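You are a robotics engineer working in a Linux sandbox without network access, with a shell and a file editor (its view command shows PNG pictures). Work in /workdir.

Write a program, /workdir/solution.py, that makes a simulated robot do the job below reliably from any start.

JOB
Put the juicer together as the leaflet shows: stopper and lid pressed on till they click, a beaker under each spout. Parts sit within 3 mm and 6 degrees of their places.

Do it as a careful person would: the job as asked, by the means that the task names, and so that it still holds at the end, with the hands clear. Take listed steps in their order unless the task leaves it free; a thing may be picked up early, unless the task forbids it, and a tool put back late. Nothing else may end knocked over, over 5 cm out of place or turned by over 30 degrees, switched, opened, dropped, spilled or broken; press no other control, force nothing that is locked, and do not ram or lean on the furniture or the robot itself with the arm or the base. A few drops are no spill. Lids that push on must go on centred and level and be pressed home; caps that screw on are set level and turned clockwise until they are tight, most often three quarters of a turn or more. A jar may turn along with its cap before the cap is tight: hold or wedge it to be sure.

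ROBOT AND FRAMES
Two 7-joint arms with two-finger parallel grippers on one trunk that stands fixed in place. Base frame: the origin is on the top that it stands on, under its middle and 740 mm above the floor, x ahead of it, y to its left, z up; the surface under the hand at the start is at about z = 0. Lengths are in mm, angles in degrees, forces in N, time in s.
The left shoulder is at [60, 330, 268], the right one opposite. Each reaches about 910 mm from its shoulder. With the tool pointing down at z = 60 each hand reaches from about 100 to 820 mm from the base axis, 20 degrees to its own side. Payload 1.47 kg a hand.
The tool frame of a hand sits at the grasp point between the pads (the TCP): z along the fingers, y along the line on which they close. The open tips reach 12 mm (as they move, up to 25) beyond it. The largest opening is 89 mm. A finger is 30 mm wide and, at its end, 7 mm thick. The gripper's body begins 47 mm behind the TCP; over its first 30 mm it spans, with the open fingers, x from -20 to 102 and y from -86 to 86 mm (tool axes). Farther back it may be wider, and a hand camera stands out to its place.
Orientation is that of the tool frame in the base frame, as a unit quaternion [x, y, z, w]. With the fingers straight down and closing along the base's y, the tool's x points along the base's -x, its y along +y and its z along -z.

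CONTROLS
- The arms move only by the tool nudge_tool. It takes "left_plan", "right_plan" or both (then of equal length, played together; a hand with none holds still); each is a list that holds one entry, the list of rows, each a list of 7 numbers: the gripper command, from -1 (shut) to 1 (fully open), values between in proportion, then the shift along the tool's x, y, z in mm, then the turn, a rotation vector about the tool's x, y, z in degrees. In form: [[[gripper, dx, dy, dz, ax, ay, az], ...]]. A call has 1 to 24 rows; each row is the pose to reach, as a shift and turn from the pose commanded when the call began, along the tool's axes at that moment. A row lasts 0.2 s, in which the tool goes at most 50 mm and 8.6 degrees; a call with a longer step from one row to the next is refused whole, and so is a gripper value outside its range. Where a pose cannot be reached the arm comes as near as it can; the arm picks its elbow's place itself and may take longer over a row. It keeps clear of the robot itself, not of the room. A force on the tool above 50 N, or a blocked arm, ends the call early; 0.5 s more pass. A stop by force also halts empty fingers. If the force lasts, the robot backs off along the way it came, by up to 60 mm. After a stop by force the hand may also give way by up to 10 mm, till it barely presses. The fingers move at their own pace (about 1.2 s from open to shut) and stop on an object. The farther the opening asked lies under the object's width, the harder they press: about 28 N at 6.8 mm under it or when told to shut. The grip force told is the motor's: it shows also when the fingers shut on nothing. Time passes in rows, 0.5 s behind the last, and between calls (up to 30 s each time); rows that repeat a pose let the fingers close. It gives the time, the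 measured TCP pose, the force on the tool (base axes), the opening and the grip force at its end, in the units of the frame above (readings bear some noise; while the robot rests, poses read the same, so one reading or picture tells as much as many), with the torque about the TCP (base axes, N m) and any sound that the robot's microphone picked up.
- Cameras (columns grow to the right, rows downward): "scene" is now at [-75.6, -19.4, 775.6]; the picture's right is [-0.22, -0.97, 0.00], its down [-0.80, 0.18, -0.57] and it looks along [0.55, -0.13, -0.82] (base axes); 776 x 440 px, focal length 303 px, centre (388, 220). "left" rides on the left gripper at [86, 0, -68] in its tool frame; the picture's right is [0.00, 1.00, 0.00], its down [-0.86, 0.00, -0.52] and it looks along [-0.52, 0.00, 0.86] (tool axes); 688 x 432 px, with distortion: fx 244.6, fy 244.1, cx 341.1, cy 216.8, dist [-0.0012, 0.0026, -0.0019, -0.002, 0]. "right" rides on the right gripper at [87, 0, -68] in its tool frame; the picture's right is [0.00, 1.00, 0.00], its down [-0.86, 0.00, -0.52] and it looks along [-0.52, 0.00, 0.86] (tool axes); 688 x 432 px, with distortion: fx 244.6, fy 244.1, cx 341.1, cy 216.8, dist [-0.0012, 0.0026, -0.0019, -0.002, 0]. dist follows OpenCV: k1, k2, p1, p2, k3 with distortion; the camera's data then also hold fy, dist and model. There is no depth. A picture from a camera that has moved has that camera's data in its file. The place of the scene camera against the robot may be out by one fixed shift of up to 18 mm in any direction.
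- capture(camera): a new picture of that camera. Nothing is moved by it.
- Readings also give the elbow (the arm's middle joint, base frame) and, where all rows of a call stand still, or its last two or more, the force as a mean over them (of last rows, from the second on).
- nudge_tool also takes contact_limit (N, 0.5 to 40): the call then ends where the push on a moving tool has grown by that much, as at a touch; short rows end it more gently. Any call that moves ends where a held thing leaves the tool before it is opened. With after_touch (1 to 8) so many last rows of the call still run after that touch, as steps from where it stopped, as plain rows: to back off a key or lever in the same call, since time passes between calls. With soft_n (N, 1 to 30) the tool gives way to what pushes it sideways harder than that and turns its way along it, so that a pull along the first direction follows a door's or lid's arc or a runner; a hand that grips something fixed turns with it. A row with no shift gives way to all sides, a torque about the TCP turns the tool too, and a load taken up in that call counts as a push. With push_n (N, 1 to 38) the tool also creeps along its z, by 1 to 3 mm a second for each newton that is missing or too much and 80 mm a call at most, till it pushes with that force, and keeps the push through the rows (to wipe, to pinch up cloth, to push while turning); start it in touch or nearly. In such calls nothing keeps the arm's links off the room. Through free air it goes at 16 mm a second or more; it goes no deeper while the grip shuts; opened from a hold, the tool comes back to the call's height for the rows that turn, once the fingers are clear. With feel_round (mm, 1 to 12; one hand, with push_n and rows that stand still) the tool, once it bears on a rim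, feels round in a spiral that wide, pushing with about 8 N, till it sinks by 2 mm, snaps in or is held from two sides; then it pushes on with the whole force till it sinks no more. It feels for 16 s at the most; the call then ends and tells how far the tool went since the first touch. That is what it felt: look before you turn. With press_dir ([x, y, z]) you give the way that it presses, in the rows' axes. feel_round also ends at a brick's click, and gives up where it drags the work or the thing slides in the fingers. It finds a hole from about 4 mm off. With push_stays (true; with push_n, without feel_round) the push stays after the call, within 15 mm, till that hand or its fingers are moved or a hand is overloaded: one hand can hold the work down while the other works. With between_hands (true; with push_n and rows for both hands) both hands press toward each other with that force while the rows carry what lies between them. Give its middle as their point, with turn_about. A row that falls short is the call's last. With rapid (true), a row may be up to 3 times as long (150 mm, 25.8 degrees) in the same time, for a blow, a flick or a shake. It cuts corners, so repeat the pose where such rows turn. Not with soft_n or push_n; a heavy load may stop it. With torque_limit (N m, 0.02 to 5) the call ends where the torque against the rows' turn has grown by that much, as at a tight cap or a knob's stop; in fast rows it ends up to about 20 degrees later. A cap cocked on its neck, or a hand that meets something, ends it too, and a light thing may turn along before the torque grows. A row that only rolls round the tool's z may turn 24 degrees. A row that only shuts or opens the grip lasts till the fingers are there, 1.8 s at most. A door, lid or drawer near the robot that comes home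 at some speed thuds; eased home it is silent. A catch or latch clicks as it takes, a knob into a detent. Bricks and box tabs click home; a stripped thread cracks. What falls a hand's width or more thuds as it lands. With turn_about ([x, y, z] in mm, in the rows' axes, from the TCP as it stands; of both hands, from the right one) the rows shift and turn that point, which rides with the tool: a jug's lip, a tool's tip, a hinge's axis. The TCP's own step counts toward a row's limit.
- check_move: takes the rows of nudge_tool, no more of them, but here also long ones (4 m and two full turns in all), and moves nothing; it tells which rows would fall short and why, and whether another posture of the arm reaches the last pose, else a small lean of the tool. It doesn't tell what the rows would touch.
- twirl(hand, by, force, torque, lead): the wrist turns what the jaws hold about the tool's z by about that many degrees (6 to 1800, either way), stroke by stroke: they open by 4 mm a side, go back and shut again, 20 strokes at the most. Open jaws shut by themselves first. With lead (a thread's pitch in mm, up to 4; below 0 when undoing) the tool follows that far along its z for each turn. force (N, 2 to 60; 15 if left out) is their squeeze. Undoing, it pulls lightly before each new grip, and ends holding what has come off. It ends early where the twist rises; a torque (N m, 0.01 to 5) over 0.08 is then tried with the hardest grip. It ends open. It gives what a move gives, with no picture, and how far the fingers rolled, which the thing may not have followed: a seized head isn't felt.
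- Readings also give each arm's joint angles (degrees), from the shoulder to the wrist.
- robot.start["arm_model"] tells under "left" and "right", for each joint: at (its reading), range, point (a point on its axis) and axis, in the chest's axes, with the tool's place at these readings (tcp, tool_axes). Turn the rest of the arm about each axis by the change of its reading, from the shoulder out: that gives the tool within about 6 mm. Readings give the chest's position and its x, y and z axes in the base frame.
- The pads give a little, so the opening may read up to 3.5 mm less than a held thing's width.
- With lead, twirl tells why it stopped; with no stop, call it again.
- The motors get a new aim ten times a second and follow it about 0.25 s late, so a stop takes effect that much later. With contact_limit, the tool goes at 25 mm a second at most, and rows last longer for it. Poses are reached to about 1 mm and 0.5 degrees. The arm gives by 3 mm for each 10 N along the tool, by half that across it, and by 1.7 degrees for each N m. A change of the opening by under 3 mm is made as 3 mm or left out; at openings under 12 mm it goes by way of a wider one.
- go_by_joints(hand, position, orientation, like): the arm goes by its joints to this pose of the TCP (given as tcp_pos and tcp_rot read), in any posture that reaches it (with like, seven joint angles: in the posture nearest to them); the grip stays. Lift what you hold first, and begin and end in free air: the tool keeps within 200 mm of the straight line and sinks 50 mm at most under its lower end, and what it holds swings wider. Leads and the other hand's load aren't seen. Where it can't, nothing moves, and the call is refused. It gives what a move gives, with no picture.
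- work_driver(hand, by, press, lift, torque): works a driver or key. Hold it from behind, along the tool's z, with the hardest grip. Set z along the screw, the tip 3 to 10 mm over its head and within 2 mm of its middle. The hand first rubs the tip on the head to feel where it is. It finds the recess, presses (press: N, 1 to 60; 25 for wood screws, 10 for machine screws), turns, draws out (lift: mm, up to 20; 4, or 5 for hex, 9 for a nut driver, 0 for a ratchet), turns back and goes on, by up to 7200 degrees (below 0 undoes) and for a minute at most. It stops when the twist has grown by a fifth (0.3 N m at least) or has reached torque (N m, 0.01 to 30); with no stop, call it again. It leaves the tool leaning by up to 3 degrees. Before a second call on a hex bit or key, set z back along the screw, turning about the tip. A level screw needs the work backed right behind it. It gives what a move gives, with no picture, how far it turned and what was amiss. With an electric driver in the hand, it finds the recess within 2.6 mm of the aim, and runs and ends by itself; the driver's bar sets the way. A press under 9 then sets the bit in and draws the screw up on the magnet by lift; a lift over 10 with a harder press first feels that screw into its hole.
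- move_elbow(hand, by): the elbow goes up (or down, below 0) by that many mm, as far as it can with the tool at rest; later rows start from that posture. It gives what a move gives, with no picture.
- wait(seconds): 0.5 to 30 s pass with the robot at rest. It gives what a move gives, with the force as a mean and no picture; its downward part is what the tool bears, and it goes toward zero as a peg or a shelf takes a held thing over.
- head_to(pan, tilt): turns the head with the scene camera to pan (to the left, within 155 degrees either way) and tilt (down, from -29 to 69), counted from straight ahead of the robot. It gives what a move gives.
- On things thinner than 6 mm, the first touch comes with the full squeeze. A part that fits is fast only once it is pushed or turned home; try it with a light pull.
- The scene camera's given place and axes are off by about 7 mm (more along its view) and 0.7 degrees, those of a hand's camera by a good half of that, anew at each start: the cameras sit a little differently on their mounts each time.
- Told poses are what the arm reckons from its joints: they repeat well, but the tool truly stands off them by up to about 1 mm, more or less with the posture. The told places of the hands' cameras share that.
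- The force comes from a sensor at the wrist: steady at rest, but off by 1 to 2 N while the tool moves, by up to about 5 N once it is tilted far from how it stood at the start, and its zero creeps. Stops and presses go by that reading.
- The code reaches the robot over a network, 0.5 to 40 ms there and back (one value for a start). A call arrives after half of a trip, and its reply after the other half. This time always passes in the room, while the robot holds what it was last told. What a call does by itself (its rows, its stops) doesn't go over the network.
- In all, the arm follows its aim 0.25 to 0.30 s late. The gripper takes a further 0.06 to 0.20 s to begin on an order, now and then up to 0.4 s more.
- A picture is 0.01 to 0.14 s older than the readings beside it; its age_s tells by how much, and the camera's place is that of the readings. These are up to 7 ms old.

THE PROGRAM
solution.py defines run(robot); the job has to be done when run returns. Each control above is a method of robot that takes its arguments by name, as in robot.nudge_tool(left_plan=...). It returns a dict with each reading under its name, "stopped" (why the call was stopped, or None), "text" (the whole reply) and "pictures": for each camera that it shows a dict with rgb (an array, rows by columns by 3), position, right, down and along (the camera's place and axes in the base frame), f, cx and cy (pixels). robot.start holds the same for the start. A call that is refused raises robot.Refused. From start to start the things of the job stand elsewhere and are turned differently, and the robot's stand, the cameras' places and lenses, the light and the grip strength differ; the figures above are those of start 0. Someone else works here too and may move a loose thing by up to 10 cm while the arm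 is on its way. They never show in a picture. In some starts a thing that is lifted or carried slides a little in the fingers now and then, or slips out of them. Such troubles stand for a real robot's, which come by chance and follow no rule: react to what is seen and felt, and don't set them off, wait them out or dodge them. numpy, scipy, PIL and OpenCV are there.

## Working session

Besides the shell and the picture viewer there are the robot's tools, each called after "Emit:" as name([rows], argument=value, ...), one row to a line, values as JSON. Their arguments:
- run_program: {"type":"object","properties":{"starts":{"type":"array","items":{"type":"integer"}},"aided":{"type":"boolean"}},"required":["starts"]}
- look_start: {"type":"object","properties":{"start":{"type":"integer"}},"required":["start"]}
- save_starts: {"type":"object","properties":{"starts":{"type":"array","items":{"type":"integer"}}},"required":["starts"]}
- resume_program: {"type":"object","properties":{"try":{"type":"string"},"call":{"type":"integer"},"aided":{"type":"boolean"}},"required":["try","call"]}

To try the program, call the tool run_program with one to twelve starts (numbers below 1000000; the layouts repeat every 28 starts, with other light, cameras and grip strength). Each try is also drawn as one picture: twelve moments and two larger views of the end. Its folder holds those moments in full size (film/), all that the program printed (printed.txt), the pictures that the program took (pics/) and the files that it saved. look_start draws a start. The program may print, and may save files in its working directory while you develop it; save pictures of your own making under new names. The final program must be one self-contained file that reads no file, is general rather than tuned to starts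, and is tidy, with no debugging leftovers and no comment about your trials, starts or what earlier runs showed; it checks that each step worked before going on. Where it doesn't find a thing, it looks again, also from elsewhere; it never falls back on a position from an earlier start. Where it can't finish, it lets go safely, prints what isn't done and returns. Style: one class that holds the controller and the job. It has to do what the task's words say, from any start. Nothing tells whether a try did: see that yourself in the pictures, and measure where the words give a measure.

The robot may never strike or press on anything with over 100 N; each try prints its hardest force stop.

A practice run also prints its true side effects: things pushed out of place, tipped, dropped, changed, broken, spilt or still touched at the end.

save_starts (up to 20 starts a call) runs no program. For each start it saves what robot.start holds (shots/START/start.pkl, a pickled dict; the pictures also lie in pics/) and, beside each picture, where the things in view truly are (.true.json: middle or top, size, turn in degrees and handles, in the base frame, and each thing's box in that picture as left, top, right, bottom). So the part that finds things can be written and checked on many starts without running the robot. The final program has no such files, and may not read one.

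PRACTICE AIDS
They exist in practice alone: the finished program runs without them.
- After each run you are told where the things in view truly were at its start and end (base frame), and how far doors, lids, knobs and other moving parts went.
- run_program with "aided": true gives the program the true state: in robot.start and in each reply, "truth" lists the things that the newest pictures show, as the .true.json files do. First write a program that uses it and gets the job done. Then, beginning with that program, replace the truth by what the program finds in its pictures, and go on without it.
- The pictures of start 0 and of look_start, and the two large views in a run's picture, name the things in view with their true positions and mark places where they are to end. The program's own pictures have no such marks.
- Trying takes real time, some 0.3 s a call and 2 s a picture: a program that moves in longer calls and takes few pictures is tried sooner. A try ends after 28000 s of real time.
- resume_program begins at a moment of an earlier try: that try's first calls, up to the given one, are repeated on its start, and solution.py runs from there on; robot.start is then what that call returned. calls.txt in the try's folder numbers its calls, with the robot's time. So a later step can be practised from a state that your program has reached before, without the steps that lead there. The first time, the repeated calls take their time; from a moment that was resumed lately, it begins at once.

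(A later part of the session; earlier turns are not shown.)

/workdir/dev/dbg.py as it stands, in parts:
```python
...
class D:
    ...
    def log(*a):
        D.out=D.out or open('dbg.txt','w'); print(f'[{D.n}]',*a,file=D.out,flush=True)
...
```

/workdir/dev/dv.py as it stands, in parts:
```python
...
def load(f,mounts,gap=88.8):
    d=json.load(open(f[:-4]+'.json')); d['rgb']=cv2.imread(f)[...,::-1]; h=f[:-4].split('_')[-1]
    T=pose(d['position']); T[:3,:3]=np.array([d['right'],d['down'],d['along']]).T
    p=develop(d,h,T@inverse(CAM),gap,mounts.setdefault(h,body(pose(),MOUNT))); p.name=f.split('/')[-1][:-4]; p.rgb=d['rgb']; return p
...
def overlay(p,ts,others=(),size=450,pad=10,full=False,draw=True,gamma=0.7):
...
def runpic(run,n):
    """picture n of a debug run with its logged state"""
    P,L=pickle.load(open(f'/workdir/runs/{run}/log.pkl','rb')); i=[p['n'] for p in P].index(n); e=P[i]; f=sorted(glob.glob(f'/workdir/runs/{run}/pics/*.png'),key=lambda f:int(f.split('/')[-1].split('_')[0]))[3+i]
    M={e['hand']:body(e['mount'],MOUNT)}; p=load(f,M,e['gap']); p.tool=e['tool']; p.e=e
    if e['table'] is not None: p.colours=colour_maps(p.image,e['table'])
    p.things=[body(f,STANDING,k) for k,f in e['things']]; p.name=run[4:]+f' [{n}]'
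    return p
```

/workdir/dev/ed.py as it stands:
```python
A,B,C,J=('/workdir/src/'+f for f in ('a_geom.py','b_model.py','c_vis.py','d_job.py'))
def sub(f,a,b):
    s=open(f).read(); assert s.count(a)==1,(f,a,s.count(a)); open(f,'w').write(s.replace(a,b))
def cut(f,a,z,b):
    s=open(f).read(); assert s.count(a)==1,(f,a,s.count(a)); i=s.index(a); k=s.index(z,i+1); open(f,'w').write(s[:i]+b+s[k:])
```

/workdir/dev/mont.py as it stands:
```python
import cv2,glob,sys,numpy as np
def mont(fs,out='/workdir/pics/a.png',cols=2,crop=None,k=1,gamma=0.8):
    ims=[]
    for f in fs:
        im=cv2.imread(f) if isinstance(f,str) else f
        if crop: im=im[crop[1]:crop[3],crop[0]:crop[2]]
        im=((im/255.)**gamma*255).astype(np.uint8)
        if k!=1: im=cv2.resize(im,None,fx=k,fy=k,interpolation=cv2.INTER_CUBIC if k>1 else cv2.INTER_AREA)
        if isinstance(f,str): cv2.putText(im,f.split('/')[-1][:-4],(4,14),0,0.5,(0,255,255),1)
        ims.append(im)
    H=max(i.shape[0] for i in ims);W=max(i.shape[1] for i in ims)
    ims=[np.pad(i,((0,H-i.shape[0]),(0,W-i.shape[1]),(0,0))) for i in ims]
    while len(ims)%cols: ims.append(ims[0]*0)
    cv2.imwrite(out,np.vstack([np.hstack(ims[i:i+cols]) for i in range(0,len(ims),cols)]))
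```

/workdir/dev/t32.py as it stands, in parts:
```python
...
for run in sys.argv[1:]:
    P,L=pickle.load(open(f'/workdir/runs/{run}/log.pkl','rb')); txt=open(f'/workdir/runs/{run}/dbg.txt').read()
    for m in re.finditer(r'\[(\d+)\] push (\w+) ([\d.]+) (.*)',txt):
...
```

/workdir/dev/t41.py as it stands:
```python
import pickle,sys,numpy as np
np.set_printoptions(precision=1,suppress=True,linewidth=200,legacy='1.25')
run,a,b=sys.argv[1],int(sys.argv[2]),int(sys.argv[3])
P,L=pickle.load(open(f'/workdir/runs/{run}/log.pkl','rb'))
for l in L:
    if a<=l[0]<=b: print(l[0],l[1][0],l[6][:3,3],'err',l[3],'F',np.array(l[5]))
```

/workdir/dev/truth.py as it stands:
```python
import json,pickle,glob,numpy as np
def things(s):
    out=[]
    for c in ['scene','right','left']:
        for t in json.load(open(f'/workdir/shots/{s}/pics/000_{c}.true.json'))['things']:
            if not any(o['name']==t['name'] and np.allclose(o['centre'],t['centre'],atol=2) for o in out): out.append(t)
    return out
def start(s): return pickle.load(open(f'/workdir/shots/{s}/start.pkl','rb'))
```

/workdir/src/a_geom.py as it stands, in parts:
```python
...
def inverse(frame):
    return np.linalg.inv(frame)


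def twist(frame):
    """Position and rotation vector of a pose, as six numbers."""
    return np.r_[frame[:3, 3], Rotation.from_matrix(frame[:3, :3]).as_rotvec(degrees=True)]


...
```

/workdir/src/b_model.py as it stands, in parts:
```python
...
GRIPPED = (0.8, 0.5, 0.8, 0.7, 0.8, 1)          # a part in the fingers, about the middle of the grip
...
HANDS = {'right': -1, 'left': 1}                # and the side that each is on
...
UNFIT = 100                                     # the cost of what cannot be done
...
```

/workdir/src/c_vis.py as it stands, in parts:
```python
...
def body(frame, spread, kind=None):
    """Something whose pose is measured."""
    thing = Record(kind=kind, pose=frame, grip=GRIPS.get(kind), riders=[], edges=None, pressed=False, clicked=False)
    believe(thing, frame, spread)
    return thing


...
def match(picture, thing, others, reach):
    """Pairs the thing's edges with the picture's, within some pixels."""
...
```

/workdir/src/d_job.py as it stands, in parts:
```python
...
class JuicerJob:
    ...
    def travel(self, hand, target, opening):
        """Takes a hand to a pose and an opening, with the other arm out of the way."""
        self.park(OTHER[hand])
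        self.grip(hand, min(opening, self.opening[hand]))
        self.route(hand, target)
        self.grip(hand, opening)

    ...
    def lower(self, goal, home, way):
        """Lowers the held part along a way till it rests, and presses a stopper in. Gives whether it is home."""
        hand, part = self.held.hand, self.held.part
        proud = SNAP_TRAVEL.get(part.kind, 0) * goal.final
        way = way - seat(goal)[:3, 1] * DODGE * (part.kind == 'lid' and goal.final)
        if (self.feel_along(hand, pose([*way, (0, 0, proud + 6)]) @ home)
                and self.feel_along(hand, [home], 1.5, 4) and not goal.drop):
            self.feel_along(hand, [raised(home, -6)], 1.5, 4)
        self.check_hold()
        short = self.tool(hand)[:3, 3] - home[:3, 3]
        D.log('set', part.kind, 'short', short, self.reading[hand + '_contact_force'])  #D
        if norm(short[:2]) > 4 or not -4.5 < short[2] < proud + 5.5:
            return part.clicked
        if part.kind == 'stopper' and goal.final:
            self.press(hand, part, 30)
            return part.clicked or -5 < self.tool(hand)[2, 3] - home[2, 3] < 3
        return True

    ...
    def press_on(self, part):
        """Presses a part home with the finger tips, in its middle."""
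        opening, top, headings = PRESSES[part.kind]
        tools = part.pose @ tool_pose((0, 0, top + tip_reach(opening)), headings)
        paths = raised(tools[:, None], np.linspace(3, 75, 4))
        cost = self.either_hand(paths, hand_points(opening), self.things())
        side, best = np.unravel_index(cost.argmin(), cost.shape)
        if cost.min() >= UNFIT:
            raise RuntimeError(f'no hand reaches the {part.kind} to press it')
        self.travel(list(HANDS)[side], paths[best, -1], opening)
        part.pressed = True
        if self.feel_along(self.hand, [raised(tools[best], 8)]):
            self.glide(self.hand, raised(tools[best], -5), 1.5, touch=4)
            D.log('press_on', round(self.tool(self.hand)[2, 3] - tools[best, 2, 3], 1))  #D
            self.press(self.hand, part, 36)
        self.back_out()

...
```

```bash
cd /workdir; python3 dev/t41.py 034_start294 98 182 | cut -c1-200; cat runs/034_start294/printed.txt | cut -c1-300 | tail -40; cat dev/t88.py
```

```text
98 r [ 204.7 -247.   214.2] err [ 0.1 -0.5 -0.6  0.   0.   0.2] F [-2.4 -3.2  0.8]
100 r [ 206.5 -244.2  213.5] err [-0.3  0.4  0.2 -0.1 -0.1  0.1] F [-2.4 -3.5  0.7]
101 r [ 206.4 -244.   194.6] err [-0.4  0.6  0.3 -0.1 -0.1 -0.1] F [-1.8 -3.2  0.8]
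102 r [ 206.6 -244.5  177.1] err [-0.2  0.1 -0.2 -0.2 -0.1  0. ] F [-2.2 -3.9  2.1]
104 r [ 206.5 -245.2  174.5] err [ 0.1 -0.1  0.8 -0.3  0.1 -0.2] F [-3.9 -5.6  2.8]
105 r [ 206.6 -245.1  173.3] err [ 0.2  0.   1.6 -0.3  0.1 -0.2] F [-3.7 -5.7  4.5]
106 r [ 206.6 -245.   173.1] err [ 0.2  0.1  3.4 -0.6  0.2 -0.1] F [-4.1 -4.7 12.2]
107 r [ 206.5 -245.   172.8] err [ 0.1  0.1  5.1 -1.   0.3 -0.2] F [-4.3 -4.2 19.5]
108 r [ 206.4 -244.9  171. ] err [-0.   0.2  5.3 -1.   0.5 -0.1] F [-4.1 -1.2 19.8]
109 r [ 206.4 -244.8  170.8] err [ 0.   0.3  7.1 -1.3  0.5 -0.2] F [-4.1 -3.4 27. ]
110 r [ 206.1 -244.8  170.3] err [-0.3  0.3  8.6 -1.7  0.6 -0.2] F [-5.3 -2.7 34.2]
111 r [ 206.5 -244.6  171.6] err [ 0.1  0.5  1.3 -0.3  0.1 -0.2] F [-3.1 -4.8  5.8]
112 r [ 207.4 -243.8  176.8] err [ 0.6  0.8 -0.5 -0.1 -0.1  0.1] F [-1.7 -4.7  0.1]
113 r [ 207.  -243.7  194.5] err [ 0.2  0.9  0.2 -0.   0.   0.1] F [-2.  -3.5  0.6]
114 r [ 207.  -244.2  213.9] err [ 0.2  0.4  0.6 -0.  -0.1  0.1] F [-2.  -3.4  0.6]
116 r [ 207.3 -244.   264.6] err [ 0.3  0.2  0.7 -0.1  0.1  0.1] F [-2.2 -3.3  0.8]
117 r [ 201.3 -244.2  263.7] err [ 0.5  0.9  0.2 -0.3 -0.2  0.3] F [-1.6 -3.5  0.8]
118 r [ 200.6 -244.9  213.5] err [-0.2  0.2  0.  -0.2 -0.1  0.1] F [-1.8 -3.3  0.8]
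120 r [ 200.4 -245.9  213.8] err [ 0.3  0.6  0.2 -0.3 -0.1 -0.2] F [-1.7 -3.6  0.9]
121 r [ 200.7 -247.2  213.6] err [ 0.6  0.8 -0.  -0.3 -0.2  0. ] F [-1.9 -3.4  0.9]
122 r [ 200.2 -248.   194.8] err [ 0.1 -0.   0.2 -0.2 -0.2 -0.1] F [-1.8 -3.5  1.2]
123 r [ 200.4 -247.7  178.1] err [ 0.3  0.3  0.5 -0.3 -0.1 -0.2] F [-1.8 -3.3  0.9]
125 r [ 199.7 -247.9  172. ] err [-0.5 -0.1  0.6 -0.3  0.  -0.1] F [-3.6 -3.1  4.8]
126 r [ 199.6 -247.8  171.6] err [-0.6  0.   2.2 -0.7  0.  -0.2] F [-3.4 -4.  11.7]
127 r [ 199.5 -248.   171.2] err [-0.7 -0.2  3.8 -0.9 -0.1 -0.1] F [-3.1 -3.9 16.2]
128 r [ 199.5 -247.9  170.9] err [-0.7 -0.1  5.5 -1.4  0.1 -0.1] F [-3.3 -2.9 23.5]
129 r [ 199.4 -247.7  170.6] err [-0.8  0.1  7.2 -1.9  0.1 -0.2] F [-3.9 -2.1 31.1]
130 r [ 199.5 -247.7  170.5] err [-0.7  0.1  9.1 -1.8  0.3 -0.3] F [-6.4 -1.6 40.1]
131 r [ 199.8 -248.   171.8] err [-0.4 -0.2  1.3 -0.1  0.2  0.1] F [-2.3 -4.6  7.2]
132 r [ 199.7 -248.   177.1] err [-0.4 -0.  -0.5  0.2 -0.1  0.2] F [-1.6 -3.4  0.6]
133 r [ 199.6 -248.1  194. ] err [-0.5 -0.1 -0.6  0.1 -0.   0.1] F [-1.8 -3.6  0.4]
134 r [ 199.7 -248.2  213.6] err [-0.4 -0.2 -0.   0.1 -0.   0.1] F [-1.6 -3.6  0.8]
135 r [ 200.4 -246.8  213.5] err [ 0.3 -0.3 -0.1  0.2 -0.1  0.2] F [-1.5 -3.8  0.8]
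137 r [ 200.6 -246.1  264.2] err [ 0.2  0.7  0.7  0.   0.1 -0.2] F [-1.9 -3.4  0.8]
138 r [ 200.7 -246.1  263.8] err [ 0.5  0.5  0.1  0.1 -0.   0.1] F [-1.8 -3.6  0.7]
139 r [ 200.2 -246.2  213.4] err [ 0.   0.4 -0.3  0.1 -0.   0.1] F [-1.7 -3.3  1. ]
141 r [ 200.3 -246.4  214.1] err [ 0.7  0.4  0.2  0.1 -0.  -0.3] F [-1.9 -3.6  0.6]
142 r [ 197.9 -246.5  213.8] err [-0.2  0.3 -0.1  0.1 -0.  -0.2] F [-1.8 -3.6  0.9]
143 r [ 197.9 -246.1  195.3] err [-0.2  0.7  0.4  0.   0.  -0.2] F [-1.7 -3.6  0.8]
144 r [ 197.9 -246.4  178.1] err [-0.2  0.4  0.2  0.   0.  -0.2] F [-1.  -4.   2.5]
146 r [ 198.9 -247.3  174.5] err [-0.1  0.   1.7 -0.2 -0.   0. ] F [ 0.8 -5.7  2.2]
147 r [ 198.9 -247.3  173.3] err [-0.1 -0.   2.5 -0.6 -0.2 -0. ] F [ 0.2 -5.3  7.2]
148 r [ 198.8 -247.3  173. ] err [-0.2 -0.   4.2 -0.8 -0.4 -0. ] F [-0.2 -5.3 11.6]
149 r [ 198.6 -247.2  172.4] err [-0.4  0.1  5.6 -0.9 -0.7 -0. ] F [-1.1 -4.7 18.3]
150 r [ 198.  -247.4  171.7] err [-1.  -0.1  6.9 -1.3 -0.8  0.1] F [-2.  -4.5 25. ]
151 r [ 198.  -247.3  171.5] err [-1.  -0.   8.7 -1.5 -1.   0.1] F [-4.  -2.8 30.6]
152 r [ 198.6 -247.2  173. ] err [-0.4  0.1  1.5 -0.3 -0.1  0.2] F [ 1.3 -5.9  2.8]
153 r [ 198.4 -247.4  178.3] err [ 0.3 -0.6  0.4 -0.2  0.1  0.5] F [ 3.1 -7.3 -0.7]
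154 r [ 196.9 -245.4  196. ] err [-1.2  1.4  1.1  0.   0.3  0.4] F [-1.7 -3.6  1. ]
155 r [ 197.1 -245.6  215.3] err [-1.   1.2  1.4 -0.3  0.1  0.4] F [-1.8 -3.4  0.9]
156 r [ 198.4 -245.9  215.1] err [-1.2  0.9  1.2 -0.4  0.1  0.5] F [-1.7 -3.3  0.7]
158 r [ 198.3 -245.8  265.6] err [-0.1  0.1  0.5  0.1 -0.  -0.1] F [-1.9 -3.4  0.8]
159 r [ 201.1 -250.7  269.6] err [ 0.3  0.4 -0.1 -0.  -0.   0.1] F [-1.3 -3.2  0.6]
160 r [ 201.  -250.4  219.4] err [ 0.2  0.7 -0.3 -0.  -0.   0.1] F [-1.5 -3.4  0.9]
162 r [ 200.9 -249.9  269.6] err [-0.1  0.5  0.2 -0.1 -0.1  0. ] F [-1.4 -3.2  0.4]
163 r [ 202.2 -249.2  265.6] err [ 0.5  0.3 -0.2 -0.3 -0.  -0.1] F [-1.8 -3.4  0.9]
164 r [ 202.  -249.1  215.3] err [ 0.3  0.4 -0.5 -0.3 -0.  -0.1] F [-2.  -3.5  0.9]
166 r [ 201.8 -246.8  215.7] err [ 0.1  0.7  0.2 -0.2  0.   0.3] F [-2.  -3.4  0.7]
167 r [ 203.2 -247.4  215.6] err [-0.   0.1  0.1 -0.2  0.   0.3] F [-1.9 -3.7  0.8]
168 r [ 203.3 -247.4  196.9] err [ 0.1  0.1  0.4 -0.2  0.   0.3] F [-1.6 -3.6  1.2]
169 r [ 203.1 -247.3  179.8] err [-0.1  0.2  0.3 -0.2  0.   0.3] F [-1.9 -3.5  1. ]
171 r [ 202.3 -246.9  176.6] err [-0.8  0.1  1.  -0.2  0.  -0.2] F [-3.9 -2.9  6.5]
172 r [ 203.1 -247.   173.4] err [-0.   0.  -0.2 -0.   0.1 -0.1] F [-3.4 -2.1  2.4]
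173 r [ 202.5 -247.2  173. ] err [-0.6 -0.2  1.4 -0.1  0.1  0. ] F [-2.9 -3.4  4.1]
174 r [ 202.5 -247.1  171.4] err [-0.6 -0.1  1.8 -0.5  0.2 -0.2] F [-5.8 -1.7 10.3]
175 r [ 202.6 -247.1  171.1] err [-0.5 -0.1  3.5 -0.8  0.1 -0.4] F [-6.8 -2.7 16.3]
176 r [ 202.4 -247.1  170.9] err [-0.7 -0.1  5.3 -1.2  0.2 -0.5] F [-7.2 -2.4 23.2]
177 r [ 202.4 -247.   170.8] err [-0.7  0.   7.2 -1.5  0.2 -0.5] F [-7.2 -1.9 27.3]
178 r [ 202.4 -247.   170.4] err [-0.7  0.   8.8 -1.9  0.3 -0.6] F [-7.3 -1.2 35.4]
179 r [ 203.  -246.7  171.9] err [-0.1  0.3  1.5 -0.3  0.  -0.3] F [-2.6 -3.   5.5]
181 r [ 203.4 -246.7  176.1] err [ 0.3  0.3 -0.3  0.2 -0.2 -0.3] F [-1.9 -3.5  1.1]
182 r [ 203.1 -246.8  196.2] err [-0.   0.2 -0.2  0.1 -0.2 -0.4] F [-1.5 -3.3  0.9]
stopper: no hand reaches the stopper to press it
stopper: no hand reaches the stopper to press it
stopper: no hand reaches the stopper to press it
stopper: no hand reaches the stopper to press it
stopper: no hand reaches the stopper to press it
stopper: no hand reaches the stopper to press it
stopper: no hand reaches the stopper to press it
stopper: no hand reaches the stopper to press it
stopper: no hand reaches the stopper to press it
stopper: no hand reaches the stopper to press it
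stopper: no hand reaches the stopper to press it
stopper: no hand reaches the stopper to press it
stopper: no hand reaches the stopper to press it
ABORT too many troubles
from dv import *
run=sys.argv[1]; ims=[]
for n in map(int,sys.argv[2:]):
    p=runpic(run,n); f=[x for x in p.e['fits'] if x[2] in('first','steady','SLID')][-1]
    t=body(f[1],GRIPPED,f[0]); c=project(p,camera_of(p),carry(p.tool,np.array([[0,0,8.]])))[0].astype(int)
    im=cv2.resize(p.rgb[c[1]-60:c[1]+50,c[0]-55:c[0]+55,::-1],None,fx=3.5,fy=3.5,interpolation=cv2.INTER_CUBIC)
    for q in trace(p,t.pose,*edges_in_sight(p,t,[]))[0]: cv2.circle(im,tuple((((q-c+(55,60)+0.5)*3.5-0.5)*16).astype(int)),14,(255,255,0),-1,cv2.LINE_AA,4)
    cv2.putText(im,f'{n} {f[2]} {f[3]:.2f}',(2,14),0,0.5,(0,255,255),1); ims.append(im)
mont(ims,'/tmp/o.png',4,gamma=0.8)
```

```bash
cd /workdir/dev; python3 t88.py 034_start294 90 94 99 115 140 165 184 2>&1 | tail -3
```

```text
    p=runpic(run,n); f=[x for x in p.e['fits'] if x[2] in('first','steady','SLID')][-1]
                       ~~~~~~~~~~~~~~~~~~~~~~~~~~~~~~~~~~~~~~~~~~~~~~~~~~~~~~~~~~~~^^^^
IndexError: list index out of range
```

```bash
cd /workdir/dev; python3 t88.py 034_start294 90 94 99 115 140 165 2>&1 | tail -3; python3 - <<'E'
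from dv import *
P,L=pickle.load(open('/workdir/runs/034_start294/log.pkl','rb'))
for e in P:
    if e['n'] in (90,99,115,140,165):
        h=e['held']; print(e['n'],'tool z axis',e['tool'][:3,2],'x',e['tool'][:3,0],'stopper in tool',twist(h[1]), 'tool in stopper',inverse(h[1])[:3,3], inverse(h[1])[:3,2])
E
```

```text
Traceback (most recent call last):
  File "<stdin>", line 5, in <module>
TypeError: 'NoneType' object is not subscriptable
```

View /tmp/o.png

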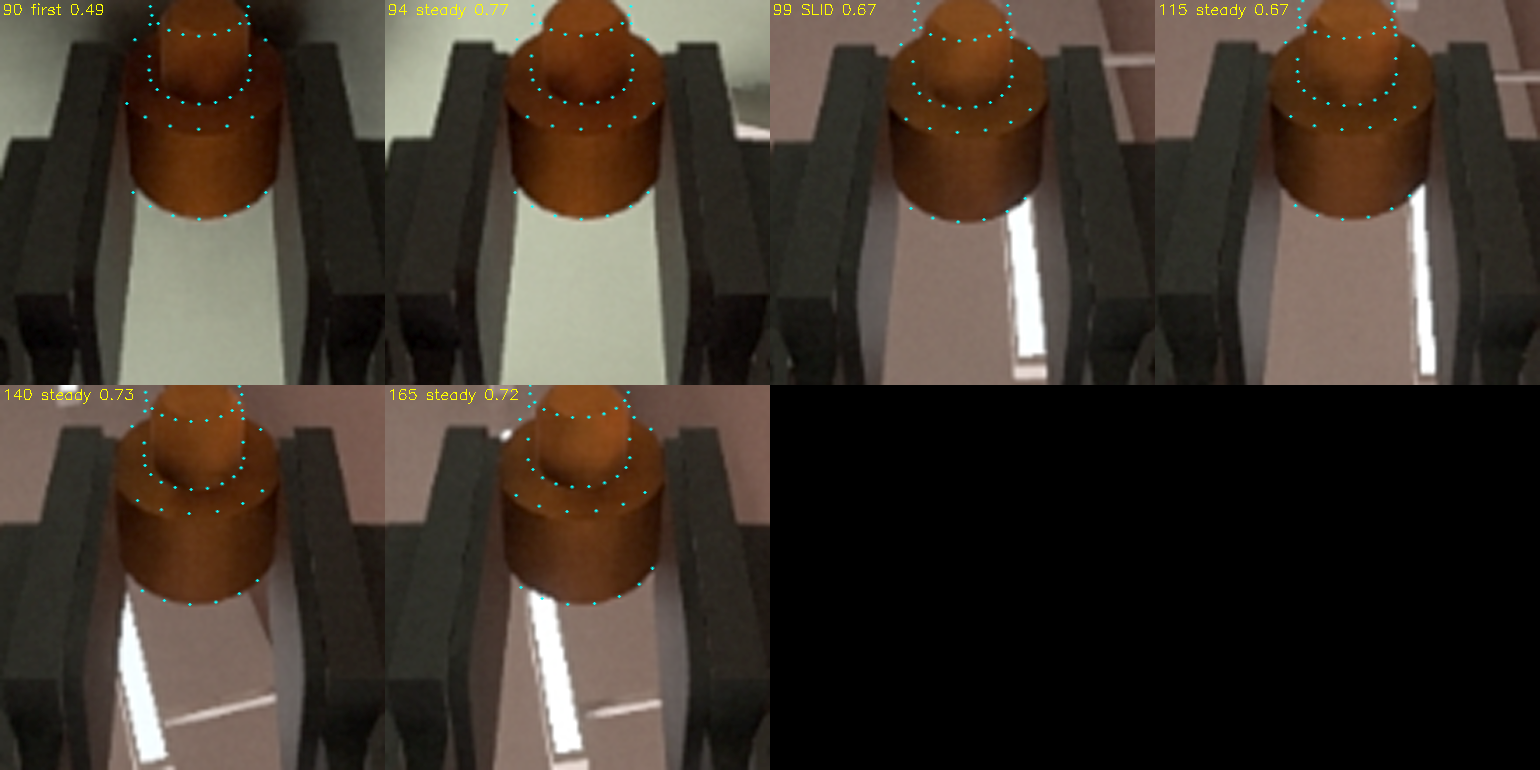

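```bash
cd /workdir; PYTHONPATH=dev python3 - <<'E'
from ed import *
sub(J,"""        if cost.min() >= UNFIT:
            raise RuntimeError(f'no hand reaches the {part.kind} to press it')
        self.travel(list(HANDS)[side], paths[best, -1], opening)
        part.pressed = True
""","""        part.pressed = True                             # if this does not do, it is taken and set in anew
        if cost.min() >= UNFIT:
            raise RuntimeError(f'no hand reaches the {part.kind} to press it')
        self.travel(list(HANDS)[side], paths[best, -1], opening)
""")
sub(J,"home[2, 3] < 3\n","home[2, 3] < 5\n")
E
grep -H "slipped out" runs/*/dbg.txt | sed 's/\/dbg.txt//' | awk '{print $1,$4}' | sort -k2 ; cat dev/drop.py; ls runs | wc -l
```

```text
runs/024_start171:[230] auger
runs/024_start171:[395] beaker
runs/024_start173:[482] beaker
runs/030_start290:[408] beaker
runs/034_start295:[62] bowl
runs/016_start60:[138] cage
runs/016_start64:[122] cage
runs/019_start127:[115] cage
runs/024_start171:[137] cage
runs/024_start181:[215] cage
runs/024_start192:[122] cage
runs/024_start173:[339] pusher
runs/024_start184:[481] pusher
runs/024_start192:[422] pusher
runs/024_start173:[89] stopper
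runs/024_start178:[80] stopper
runs/024_start181:[87] stopper
runs/025_start222:[77] stopper
runs/020_start140:[247] strainer
runs/024_start181:[273] strainer
runs/024_start192:[179] strainer
_take=JuicerJob.take
def take(self,part,hand,index):
    if not hasattr(self,'todrop'):
        rng=np.random.default_rng(int(abs(self.base.pose[0,3])*1000)); self.rng=rng
        self.todrop=set(DROPS or rng.choice(['stopper','cage','strainer','auger','pusher','beaker'],3,replace=False)); D.log('DROPS',self.todrop)
    ok=_take(self,part,hand,index)
    if ok and part.kind in self.todrop:
        self.todrop.discard(part.kind); opts=[]
        for stop in self.free_spots(part,middle(part.kind,part.pose)[:2],4,80):
            for yaw in range(0,360,45):
                f=seat(stop)@upright(yaw=yaw)@pose(turn=(0,55,0)); f=raised(f,25-carry(f,part_points(part.kind))[:,2].min())
                turns=np.arange(0,360,15); fr=f@upright(yaw=turns)
                c=self.rate_ways(hand,part,fr,np.tile(self.held.place,(24,1,1)),np.tile(self.held.pinch,(24,1,1)),90,part.grip.leave)[0]
                if c.min()<30: opts.append(fr[c.argmin()])
            if opts: break
        if not opts: D.log('no drop'); return ok
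        f=opts[self.rng.integers(len(opts))]; t=f@inverse(self.held.place)
        self.travel(hand,raised(t,70),0); self.glide(hand,t,10)
        self.grip(hand,min(part.grip.width+25,WIDE)); self.glide(hand,raised(t,110),10); self.grip(hand,0)
        put(part,raised(f,110)); D.log('DROPPED',part.kind,f[:3,3]); self.check_hold()
    return ok
JuicerJob.take=take
DROPS=None
152
```

```bash
cd /workdir; grep -n "" runs/034_start295/dbg.txt | sed -n 15,70p | cut -c1-200; grep -n "" runs/034_start293/dbg.txt | grep -A22 "done auger" | cut -c1-260
```

```text
15:[29]      leaflet [545.5 694.5] 0.0
16:[29] shift 3 []
17:[29] plan bowl taking [  2.3 308.8] setting [0. 0.]
18:[29]   -> right 2.7 lean -15 True
19:[35] track bowl r [35] fit 0.68 w 1798 [-1.1  0.6 -0.   0.  -0.   0.2]
20:[38] track bowl r [38] fit 0.58 w 1785 [-0.3 -0.   0.   0.   0.  -0.2]
21:[43] held bowl gap 6.0 first 0.89 [-0.1  0.7  0.6 -0.  -0.7 -0. ]
22:[47] held bowl gap 4.0 steady 0.00 [-0.3 -0.1 -0.3 -0.1 -0.1  0.1]
23:[47] held bowl gap 4.0 SLID 0.24 [-0.5 -0.  -8.5  0.9 -8.7 -6.1]
24:[47] held bowl gap 4.0 slid 0.25 [ -2.3   0.2  -8.    2.  -10.5  -5.1]
25:[47] carry bowl 2.1 turn 0 [ 0.  0. 38.] [ 0.  0. 38.]
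26:[52] held bowl gap 4.0 steady 0.14 [ 0.   0.  -0.2  0.1  0.2  0.2]
27:[52] held bowl gap 4.0 SLID 0.25 [ 1.   0.4 -6.2  0.5  3.2  1.3]
28:[52] held bowl gap 4.0 slid 0.26 [10.5 -0.1 -0.2 -1.9 22.4  4.6]
29:[52] track base r [52] fit 0.49 w 1429 [-0.7 -0.5 -0.   0.  -0.   0. ]
30:[54] held bowl gap 4.0 steady 0.16 [-0.1  0.1 -0.4  0.1  0.2  0.3]
31:[54] held bowl gap 4.0 SLID 0.25 [ 1.3  0.2 -5.2  1.4  2.9 -0.2]
32:[54] held bowl gap 4.0 SLID 0.31 [ 7.7 -0.5 14.3  1.1 31.3 -8.7]
33:[54] track base r [54] fit 0.54 w 1300 [-0.  -0.1 -0.   0.  -0.  -0. ]
34:[54] carry bowl 209.0 turn 0 [ 0.  0. 38.] [ 0.  0. 38.]
35:[54] carry bowl 8.5 turn 0 [ 0.  0. 38.] [ 0.  0. 38.]
36:[58] held bowl gap 4.0 steady 0.03 [ 0.1 -0.2  0.1  0.   0.   0.1]
37:[58] held bowl gap 4.0 SLID 0.12 [ 1.2 -0.1  1.3  2.7  5.1  2.4]
38:[58] held bowl gap 4.0 slid 0.17 [  2.4  -0.5   4.1  -0.6 -42.9  -5. ]
39:[58] track base r [58] fit 0.14 w 928 [ 0.  -0.5  0.   0.  -0.   0.3]
40:[58] juicer hunted False [114.3 -46.5  -0.   -0.   -0.  -12.1]
41:[60] held bowl gap 3.6 steady 0.01 [ 0.1  0.1  0.3  0.1  0.1 -0. ]
42:[60] held bowl gap 3.6 SLID 0.11 [-2.1 -0.1  9.   0.5  0.8  2.4]
43:[60] held bowl gap 3.6 slid 0.16 [ -6.5  -0.7  -7.9   1.2 -30.9  -5.4]
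44:[60] track base r [60] fit 0.12 w 1017 [ 0.4 -0.3  0.   0.  -0.   0.2]
45:[60] juicer hunted False [ 0.4 -0.1  0.  -0.  -0.   0.7]
46:[61] STOPPED nudge_tool stopped in row 1 (right hand): the held thing left the tool; the commanded pose is now the measured one [194.3 -56.4 264. ]
47:[62] TROUBLE the bowl slipped out of the fingers
48:[74] recognise bowl 0.02@[398.6 103.9  31. ]t0 0.05@[-9.   5.7 31. ]t0
49:[102] recognise holder
50:[102] survey wall [745, 995] {'right': array([-0.3,  5. , -1.7, -0.5, -0.6,  0.5]), 'left': array([ 2.7,  3.7, -7. , -0.2, -0.5, -0.4])}
51:[102]      base 0.84@[ 219.7 -109.    99. ]t0 130.7 next []
52:[102]      stopper 0.93@[ 590.3 -121.    13. ]t0 0.0 next []
53:[102]      strainer 0.83@[441.4 167.5  42.5]t0 0.0 next []
54:[102]      beaker 0.81@[ 368.3 -593.3   50. ]t0 0.0 next [0.31, 0.34, 0.48, 0.35]
55:[102]      auger 0.76@[193.6 236.6  49. ]t0 0.0 next [0.13, 0.1]
56:[102]      cage 0.72@[218.1  69.7  35.5]t0 90.0 next [0.08, 0.1, 0.1]
57:[102]      pusher 0.70@[336.2 299.3  39. ]t0 -0.0 next [0.16, 0.29, 0.2]
58:[102]      beaker 0.66@[450.   34.1  50. ]t0 0.0 next [0.31, 0.34, 0.48, 0.35]
59:[102]      lid 0.64@[ 470.5 -447.1   57.5]t0 171.2 next [0.17, 0.18]
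60:[102]      leaflet [549.1 230.5] -1.8
61:[102]      leaflet [544.5 692.5] 0.4
62:[136] recognise holder 0.13@[251.  71.   8.]t0
63:[136] survey wall [745, 995] {'right': array([-0.3,  5. , -1.8, -0.5, -0.6,  0.5]), 'left': array([ 2.8,  3.8, -6.8, -0.1, -0.5, -0.4])}
64:[136]      base 0.82@[ 219.8 -108.9   99. ]t0 130.8 next []
65:[136]      stopper 0.93@[ 590.3 -120.8   13. ]t0 0.0 next []
66:[136]      strainer 0.84@[441.4 167.6  42.5]t0 -0.0 next []
67:[136]      beaker 0.82@[ 368.2 -593.8   50. ]t0 -0.0 next [0.12, 0.47, 0.33, 0.16]
68:[136]      auger 0.77@[193.6 236.9  49. ]t0 0.0 next [0.19, 0.17]
69:[136]      pusher 0.71@[336.2 299.4  39. ]t0 -0.0 next [0.28, 0.17, 0.26]
70:[136]      cage 0.71@[218.3  69.8  35.5]t0 90.1 next [0.12, 0.08, 0.11]
141:[274] == done auger clock 420.3 real 909 cpu 89
142:[274]    base [ 400.7 -133.9] 89.24
143:[274] plan lid taking [ 0. 25.] setting [0.1 0.2]
144:[274]   -> right 0.2 lean 0 True
145:[277] track lid r [277] fit 0.62 w 1016 [-0.3 -0.3 -0.   0.  -0.   0.1]
146:[280] track lid r [280] fit 0.64 w 1047 [ 0.3  0.1  0.  -0.   0.   0.7]
147:[285] held lid gap 48.0 first 0.83 [ 0.5 -0.   0.8  0.4 -0.1 -1.4]
148:[289] held lid gap 48.0 steady 0.84 [-0.1 -0.2  0.4 -0.1  0.1  0.1]
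149:[289] carry lid 0.0 turn 0 [ 0.  0. 48.] [ 0.  0. 48.]
150:[290] STOPPED go_by_joints stopped (right hand): the held thing left the tool; the commanded pose is now the measured one [ 427.  -487.9  307.5]
151:[290] heard thud
152:[290] TROUBLE the right arm did not get there: stopped (right hand): the held thing left the tool; the commanded pose is now the measured one
153:[298] recognise lid 0.01@[ 460.9 -487.4   57.5]t0 0.93@[ 388.2 -123.7  235.7]t11
154:[298] plan lid taking [4.6 2.2] setting [4.7 0.2]
155:[298]   -> left 2.5 lean -15 True
156:[304] track lid l [304] fit 0.16 w 1017 [-2.4 -5.3  2.4 -0.7  0.1 -0.2]
157:[304] recognise lid
158:[312] recognise lid
159:[343] recognise holder 0.86@[ 434.1 -339.8    8. ]t0
160:[343] survey wall [695, 995] {'right': array([-0.5,  3.4, -3.7,  0. ,  0.1,  0.1]), 'left': array([-5.1,  1.3,  0.6,  0.1,  0.1, -0.2])}
161:[343]      beaker 0.87@[ 495.6 -613.9   50. ]t0 -0.0 next [0.2, 0.15, 0.19, 0.15]
162:[343]      beaker 0.77@[391.3 176.4  50. ]t0 -0.0 next [0.2, 0.15, 0.19, 0.15]
163:[343]      pusher 0.61@[ 74.7 218.   39. ]t0 -0.0 next [0.22, 0.21, 0.21]
```

```bash
cd /workdir/dev; python3 - <<'E'
from dv import *
ims=[]
for n in (43,47,52,54,58,60):
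    p=runpic('034_start295',n); f=[x for x in p.e['fits'] if x[2] in('first','steady','SLID')][-1]
    ims.append(overlay(p,[body(f[1],GRIPPED,f[0])],size=620,full=True,draw=n in(43,)))
mont(ims,'/tmp/o.png',3)
E
cd ..; python3 dev/t41.py 034_start295 38 62 | cut -c1-150; sed -n 40,66p runs/034_start295/calls.txt | cut -c1-200
```

```text
39 r [ 161.7 -540.7  104.4] err [ 0.5 -0.7  0.3 -0.   0.1  0.3] F [-0.9  0.3 -0.6]
40 r [ 161.2 -539.9   72.3] err [-0.   0.1  0.2 -0.   0.1  0.3] F [-0.5  0.2 -0.5]
41 r [ 161.3 -539.7   65.8] err [ 0.1  0.3 -0.3 -0.   0.1  0.3] F [-1.   0.4 -0.4]
44 r [ 161.2 -539.7   71.6] err [-0.   0.3 -0.5 -0.3  0.1  0.1] F [-0.7  0.1 -2.1]
45 r [ 161.3 -540.2  104.4] err [ 0.1 -0.2  0.3  0.  -0.   0. ] F [-0.8  0.3 -1.7]
46 r [ 161.2 -539.4  155.7] err [-0.   0.6 -0.4  0.  -0.   0. ] F [-0.8  0.6 -2.2]
48 r [ 271.4 -539.3  295.9] err [ 0.2  0.1  0.2 -0.   0.  -0. ] F [-0.7  0.4 -2.2]
49 r [ 363.1 -288.1  315.6] err [-0.8  0.  -0.2  0.1 -0.3 -0.3] F [-0.1  0.1 -1.4]
50 r [209.  -53.5 339.3] err [-0.6  0.   0.   0.1 -0.   0.2] F [ 0.1 -0.4 -2. ]
51 r [209.8 -53.2 289.6] err [ 0.2  0.3  0.3  0.1  0.1 -0. ] F [ 0.2  0.  -1.4]
53 r [207.8 -54.5 295.2] err [-0.1 -0.2 -0.2  0.  -0.2 -0.1] F [ 0.3 -0.4 -1.8]
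55 r [207.9 -54.6 345.5] err [ 0.1 -0.1  0.3  0.1  0.1  0.1] F [-0.1 -0.4 -1.9]
56 r [279.5 -39.9 413.3] err [-0.1 -0.1 -0.6  0.  -0.   0.2] F [ 0.3 -1.9 -2.7]
57 r [194.7 -58.  273.9] err [-0.3  0.  -0.  -0.1  0.2  0. ] F [ 0.5 -1.6 -2.2]
59 r [193.1 -57.5 271.7] err [-0.1 -0.2  0.5  0.1 -0.2  0.1] F [ 0.7 -2.1 -2.1]
40 98.4 s nudge_tool
41 99.3 s nudge_tool
42 100.7 s nudge_tool
43 100.7 s capture
44 101.8 s nudge_tool
45 103.7 s nudge_tool
46 104.9 s nudge_tool
47 104.9 s capture
48 108.1 s go_by_joints
49 109.9 s go_by_joints
50 111.8 s go_by_joints
51 112.7 s go_by_joints
52 112.7 s capture
53 114.0 s nudge_tool
54 114.1 s capture
55 116.0 s go_by_joints
56 117.3 s go_by_joints
57 118.5 s go_by_joints
58 118.5 s capture
59 120.4 s nudge_tool
60 120.4 s capture
61 122.0 s nudge_tool
62 122.0 s capture
63 123.2 s nudge_tool
64 124.9 s go_by_joints
65 127.5 s go_by_joints
66 129.3 s nudge_tool
```

View /tmp/o.png

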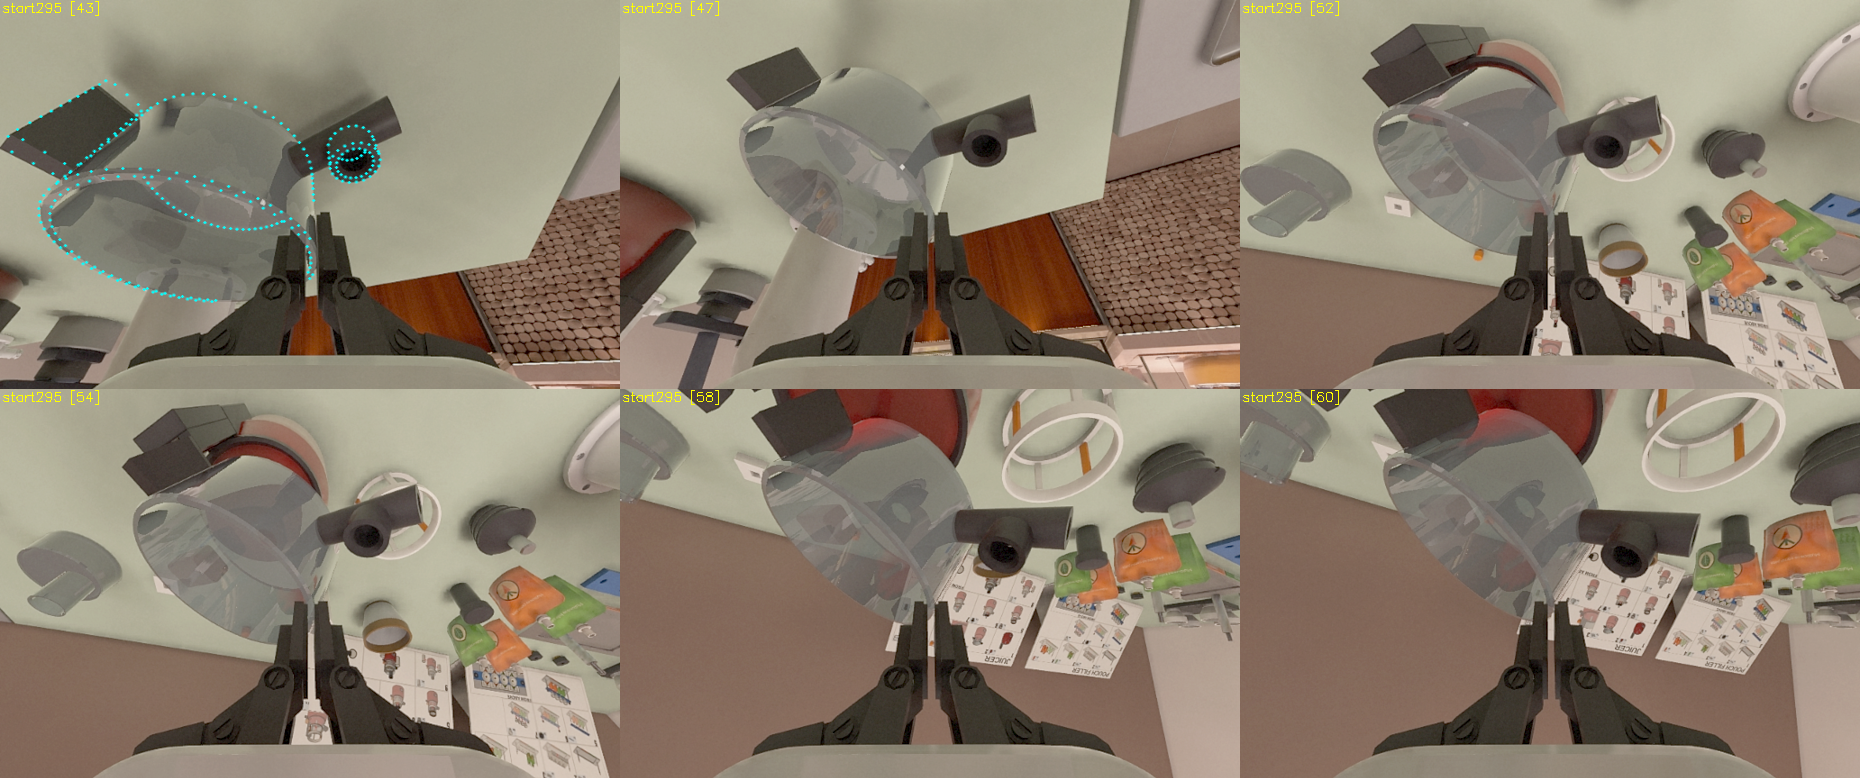

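```bash
cd /workdir; cat > dev/t90.py <<'E'
import glob,re,sys,collections
for f in sorted(glob.glob('/workdir/runs/0[23]*/dbg.txt')):
    run=f.split('/')[-2]
    if int(run[:3])<24: continue
    rows=collections.OrderedDict(); ev=[]
    for l in open(f):
        m=re.match(r'\[(\d+)\] held (\w+) gap ([\d.]+) (\w+) (-?[\d.]+) \[(.*)\]',l)
        if m:
            n=int(m[1]); r=rows.setdefault(n,dict(k=m[2],gap=float(m[3]),fit=-1,first=m[4]=='first',mv=''))
            if m[4]!='slid': r['fit']=float(m[5]); r['mv']=' '.join(m[6].split())
        m=re.match(r'\[(\d+)\] (TROUBLE.*|== done \w+|STOPPED.*left the tool)',l)
        if m: ev.append((int(m[1]),m[2][:60]))
    for n,r in rows.items():
        mv=[abs(float(x)) for x in r['mv'].split()]
        if not r['first'] and (r['fit']<0.5 or (r['k']!='stopper' and (max(mv[:3])>5 or max(mv[3:])>10))):
            nx=next(((a,b) for a,b in ev if a>=n),None)
            print(run,n,r['k'],r['gap'],r['fit'],r['mv'],'->',nx)
E
python3 dev/t90.py | cut -c1-190
```

```text
024_start171 259 auger 18.0 0.68 -2.7 -0.3 -3.7 0.1 -10.3 -11.4 -> (259, 'TROUBLE the auger cannot be set down there as it sits in the')
024_start184 398 auger 17.7 0.82 1.5 -0.3 -5.6 -0.4 0.1 -2.9 -> (410, '== done auger')
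024_start192 234 strainer 6.0 0.89 0.5 -0.2 -6.1 -0.6 0.1 0.1 -> (245, '== done strainer')
024_start192 289 auger 18.0 0.0 0.2 0.1 -0.2 0. -0. -0. -> (357, '== done auger')
024_start192 314 auger 17.7 0.0 -0.1 0.1 -0.1 0. 0.1 -0. -> (357, '== done auger')
025_start203 96 bowl 5.6 0.76 2.2 0.4 -5.7 -0.5 0.2 1.4 -> (108, '== done bowl')
025_start203 330 beaker 54.9 0.89 -3.7 -0.3 5.7 -0.7 -2.9 1.7 -> (381, 'TROUBLE the hand met something while pushing the beaker')
025_start219 93 bowl 10.0 0.42 7.1 0.4 -19.6 -8. 1.2 1.6 -> (109, '== done bowl')
025_start219 97 bowl 5.6 0.64 -4.8 1.4 12.7 7. -3. -1.3 -> (109, '== done bowl')
027_start224 254 strainer 8.7 0.82 -6.9 0.5 -2.4 -12.5 -1. -8.8 -> (273, '== done strainer')
027_start224 394 beaker 54.7 0.87 -2.7 -0.6 6.3 -0. -1.6 2.8 -> (455, '== done beaker')
027_start236 113 cage 6.4 0.89 -0.1 0. -6.2 -1. -0.2 -0.3 -> (130, '== done cage')
027_start236 302 beaker 55.6 0.82 5.6 0. -19.6 0.8 -0.2 5.9 -> (321, '== done beaker')
027_start251 158 cage 6.0 0.83 -1.9 0.4 -9.7 -1.3 2.7 -2.1 -> (169, '== done cage')
028_start270 49 bowl 5.1 0.78 3.7 1.2 -8.5 0.8 0.4 -3.3 -> (61, '== done bowl')
028_start274 90 stopper 20.7 0.0 0. -0. -0. 0. 0. -0. -> (110, '== done stopper')
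028_start274 94 stopper 20.7 0.0 -0. 0. -0. -0. 0. 0. -> (110, '== done stopper')
029_start274 90 stopper 20.7 0.0 -0. -0. -0. 0. -0. 0. -> (110, '== done stopper')
029_start274 94 stopper 20.7 0.0 -0. -0. -0. -0. 0. -0. -> (110, '== done stopper')
029_start277 44 stopper 20.7 0.0 -0. 0. -0. 0. -0. 0. -> (46, 'STOPPED go_by_joints stopped (left hand): the held thing lef')
034_start293 259 auger 17.6 0.84 0.1 0.1 -6.1 -0.4 0.7 -3.9 -> (274, '== done auger')
034_start295 47 bowl 4.0 0.24 -0.5 -0. -8.5 0.9 -8.7 -6.1 -> (61, 'STOPPED nudge_tool stopped in row 1 (right hand): the held t')
034_start295 52 bowl 4.0 0.25 1. 0.4 -6.2 0.5 3.2 1.3 -> (61, 'STOPPED nudge_tool stopped in row 1 (right hand): the held t')
034_start295 54 bowl 4.0 0.31 7.7 -0.5 14.3 1.1 31.3 -8.7 -> (61, 'STOPPED nudge_tool stopped in row 1 (right hand): the held t')
034_start295 58 bowl 4.0 0.12 1.2 -0.1 1.3 2.7 5.1 2.4 -> (61, 'STOPPED nudge_tool stopped in row 1 (right hand): the held t')
034_start295 60 bowl 3.6 0.11 -2.1 -0.1 9. 0.5 0.8 2.4 -> (61, 'STOPPED nudge_tool stopped in row 1 (right hand): the held t')
034_start297 146 strainer 5.9 0.89 -2.2 0.3 -6.5 -0.7 -0.1 -4. -> (157, '== done strainer')
034_start297 664 beaker 55.9 0.79 -2.3 0.2 -5.6 0.5 -5. 5.2 -> (733, '== done beaker')
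034_start315 209 strainer 72.8 0.0 0. 0. 0. -0. -0. 0. -> (288, '== done strainer')
034_start315 213 strainer 72.8 0.0 0. -0. 0. 0. -0. -0. -> (288, '== done strainer')
```

```bash
cd /workdir; cat dev/truth.py | head -40; cat dev/build.py; python3 - <<'E'
import json,glob
f=sorted(glob.glob('/workdir/shots/*/pics/*scene.true.json'))[0]
d=json.load(open(f)); print(json.dumps(d)[:1500])
E
ls runs/034_start295 runs/034_start295/film | head -40
```

```text
import json,pickle,glob,numpy as np
def things(s):
    out=[]
    for c in ['scene','right','left']:
        for t in json.load(open(f'/workdir/shots/{s}/pics/000_{c}.true.json'))['things']:
            if not any(o['name']==t['name'] and np.allclose(o['centre'],t['centre'],atol=2) for o in out): out.append(t)
    return out
def start(s): return pickle.load(open(f'/workdir/shots/{s}/start.pkl','rb'))
import sys,glob,re
s=''.join(open(f).read() for f in sorted(glob.glob('/workdir/src/[a-e]_*.py')))
if 'final' in sys.argv: s=''.join(l for l in s.splitlines(True) if not l.rstrip().endswith('#D'))
else: s+='\n'+open('/workdir/dev/dbg.py').read()+'\n'+'\n'.join(sys.argv[1:])+'\n'
s=re.sub(r'\n{4,}','\n\n\n',s)
open('/workdir/solution.py','w').write(s); compile(s,'solution.py','exec'); print(len(s.splitlines()),'lines')
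{"time_s": 0.0, "things": [{"name": "juicer base", "centre": [522.0, -141.0, 99.0], "size": [148.0, 166.0, 198.0], "yaw": 73.0, "tilt": 0, "foot_top_z": [0.0, 198.0], "box": [362, 156, 411, 215]}, {"name": "juicer bowl", "centre": [226.0, -372.0, 31.0], "size": [213.0, 136.0, 62.0], "yaw": 111.0, "tilt": 0, "foot_top_z": [0.0, 62.0], "box": [458, 233, 523, 283]}, {"name": "wiper cage", "centre": [278.0, 41.0, 36.0], "size": [107.0, 107.0, 71.0], "yaw": 115.0, "tilt": 0, "foot_top_z": [0.0, 71.0], "box": [315, 249, 360, 298]}, {"name": "strainer", "centre": [456.0, 32.0, 43.0], "size": [95.0, 95.0, 85.0], "yaw": -160.0, "tilt": 0, "foot_top_z": [0.0, 85.0], "box": [314, 196, 349, 235]}, {"name": "auger", "centre": [265.0, 278.0, 49.0], "size": [73.0, 73.0, 98.0], "yaw": -114.0, "tilt": 0, "foot_top_z": [0.0, 98.0], "box": [227, 282, 260, 312]}, {"name": "pusher", "centre": [419.0, 176.0, 39.0], "size": [50.0, 50.0, 78.0], "yaw": -171.0, "tilt": 0, "foot_top_z": [0.0, 78.0], "box": [272, 224, 295, 250]}, {"name": "beaker", "centre": [415.0, 293.0, 50.0], "size": [57.0, 56.0, 100.0], "yaw": -172.0, "tilt": 0, "foot_top_z": [0.0, 100.0], "box": [221, 227, 256, 262]}, {"name": "beaker", "centre": [246.0, -569.0, 50.0], "size": [57.0, 56.0, 100.0], "yaw": 116.0, "tilt": 0, "foot_top_z": [0.0, 100.0], "box": [542, 217, 579, 253]}, {"name": "spout stopper", "centre": [370.0, -198.0, 13.0], "size": [22.0, 22.0, 26.0], "yaw": 141.0, "tilt": 0, "foot_top_z": [0.0, 26.0], "box": [413, 22
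runs/034_start295:
calls.txt
dbg.txt
film
film.png
log.pkl
map1.pkl
map2.pkl
map3.pkl
map4.pkl
map5.pkl
map6.pkl
pics
printed.txt
solution.py

runs/034_start295/film:
00_0s.png
01_28s.png
02_47s.png
03_101s.png
04_120s.png
05_149s.png
06_180s.png
07_234s.png
08_275s.png
09_381s.png
10_458s.png
11_515s.png
```

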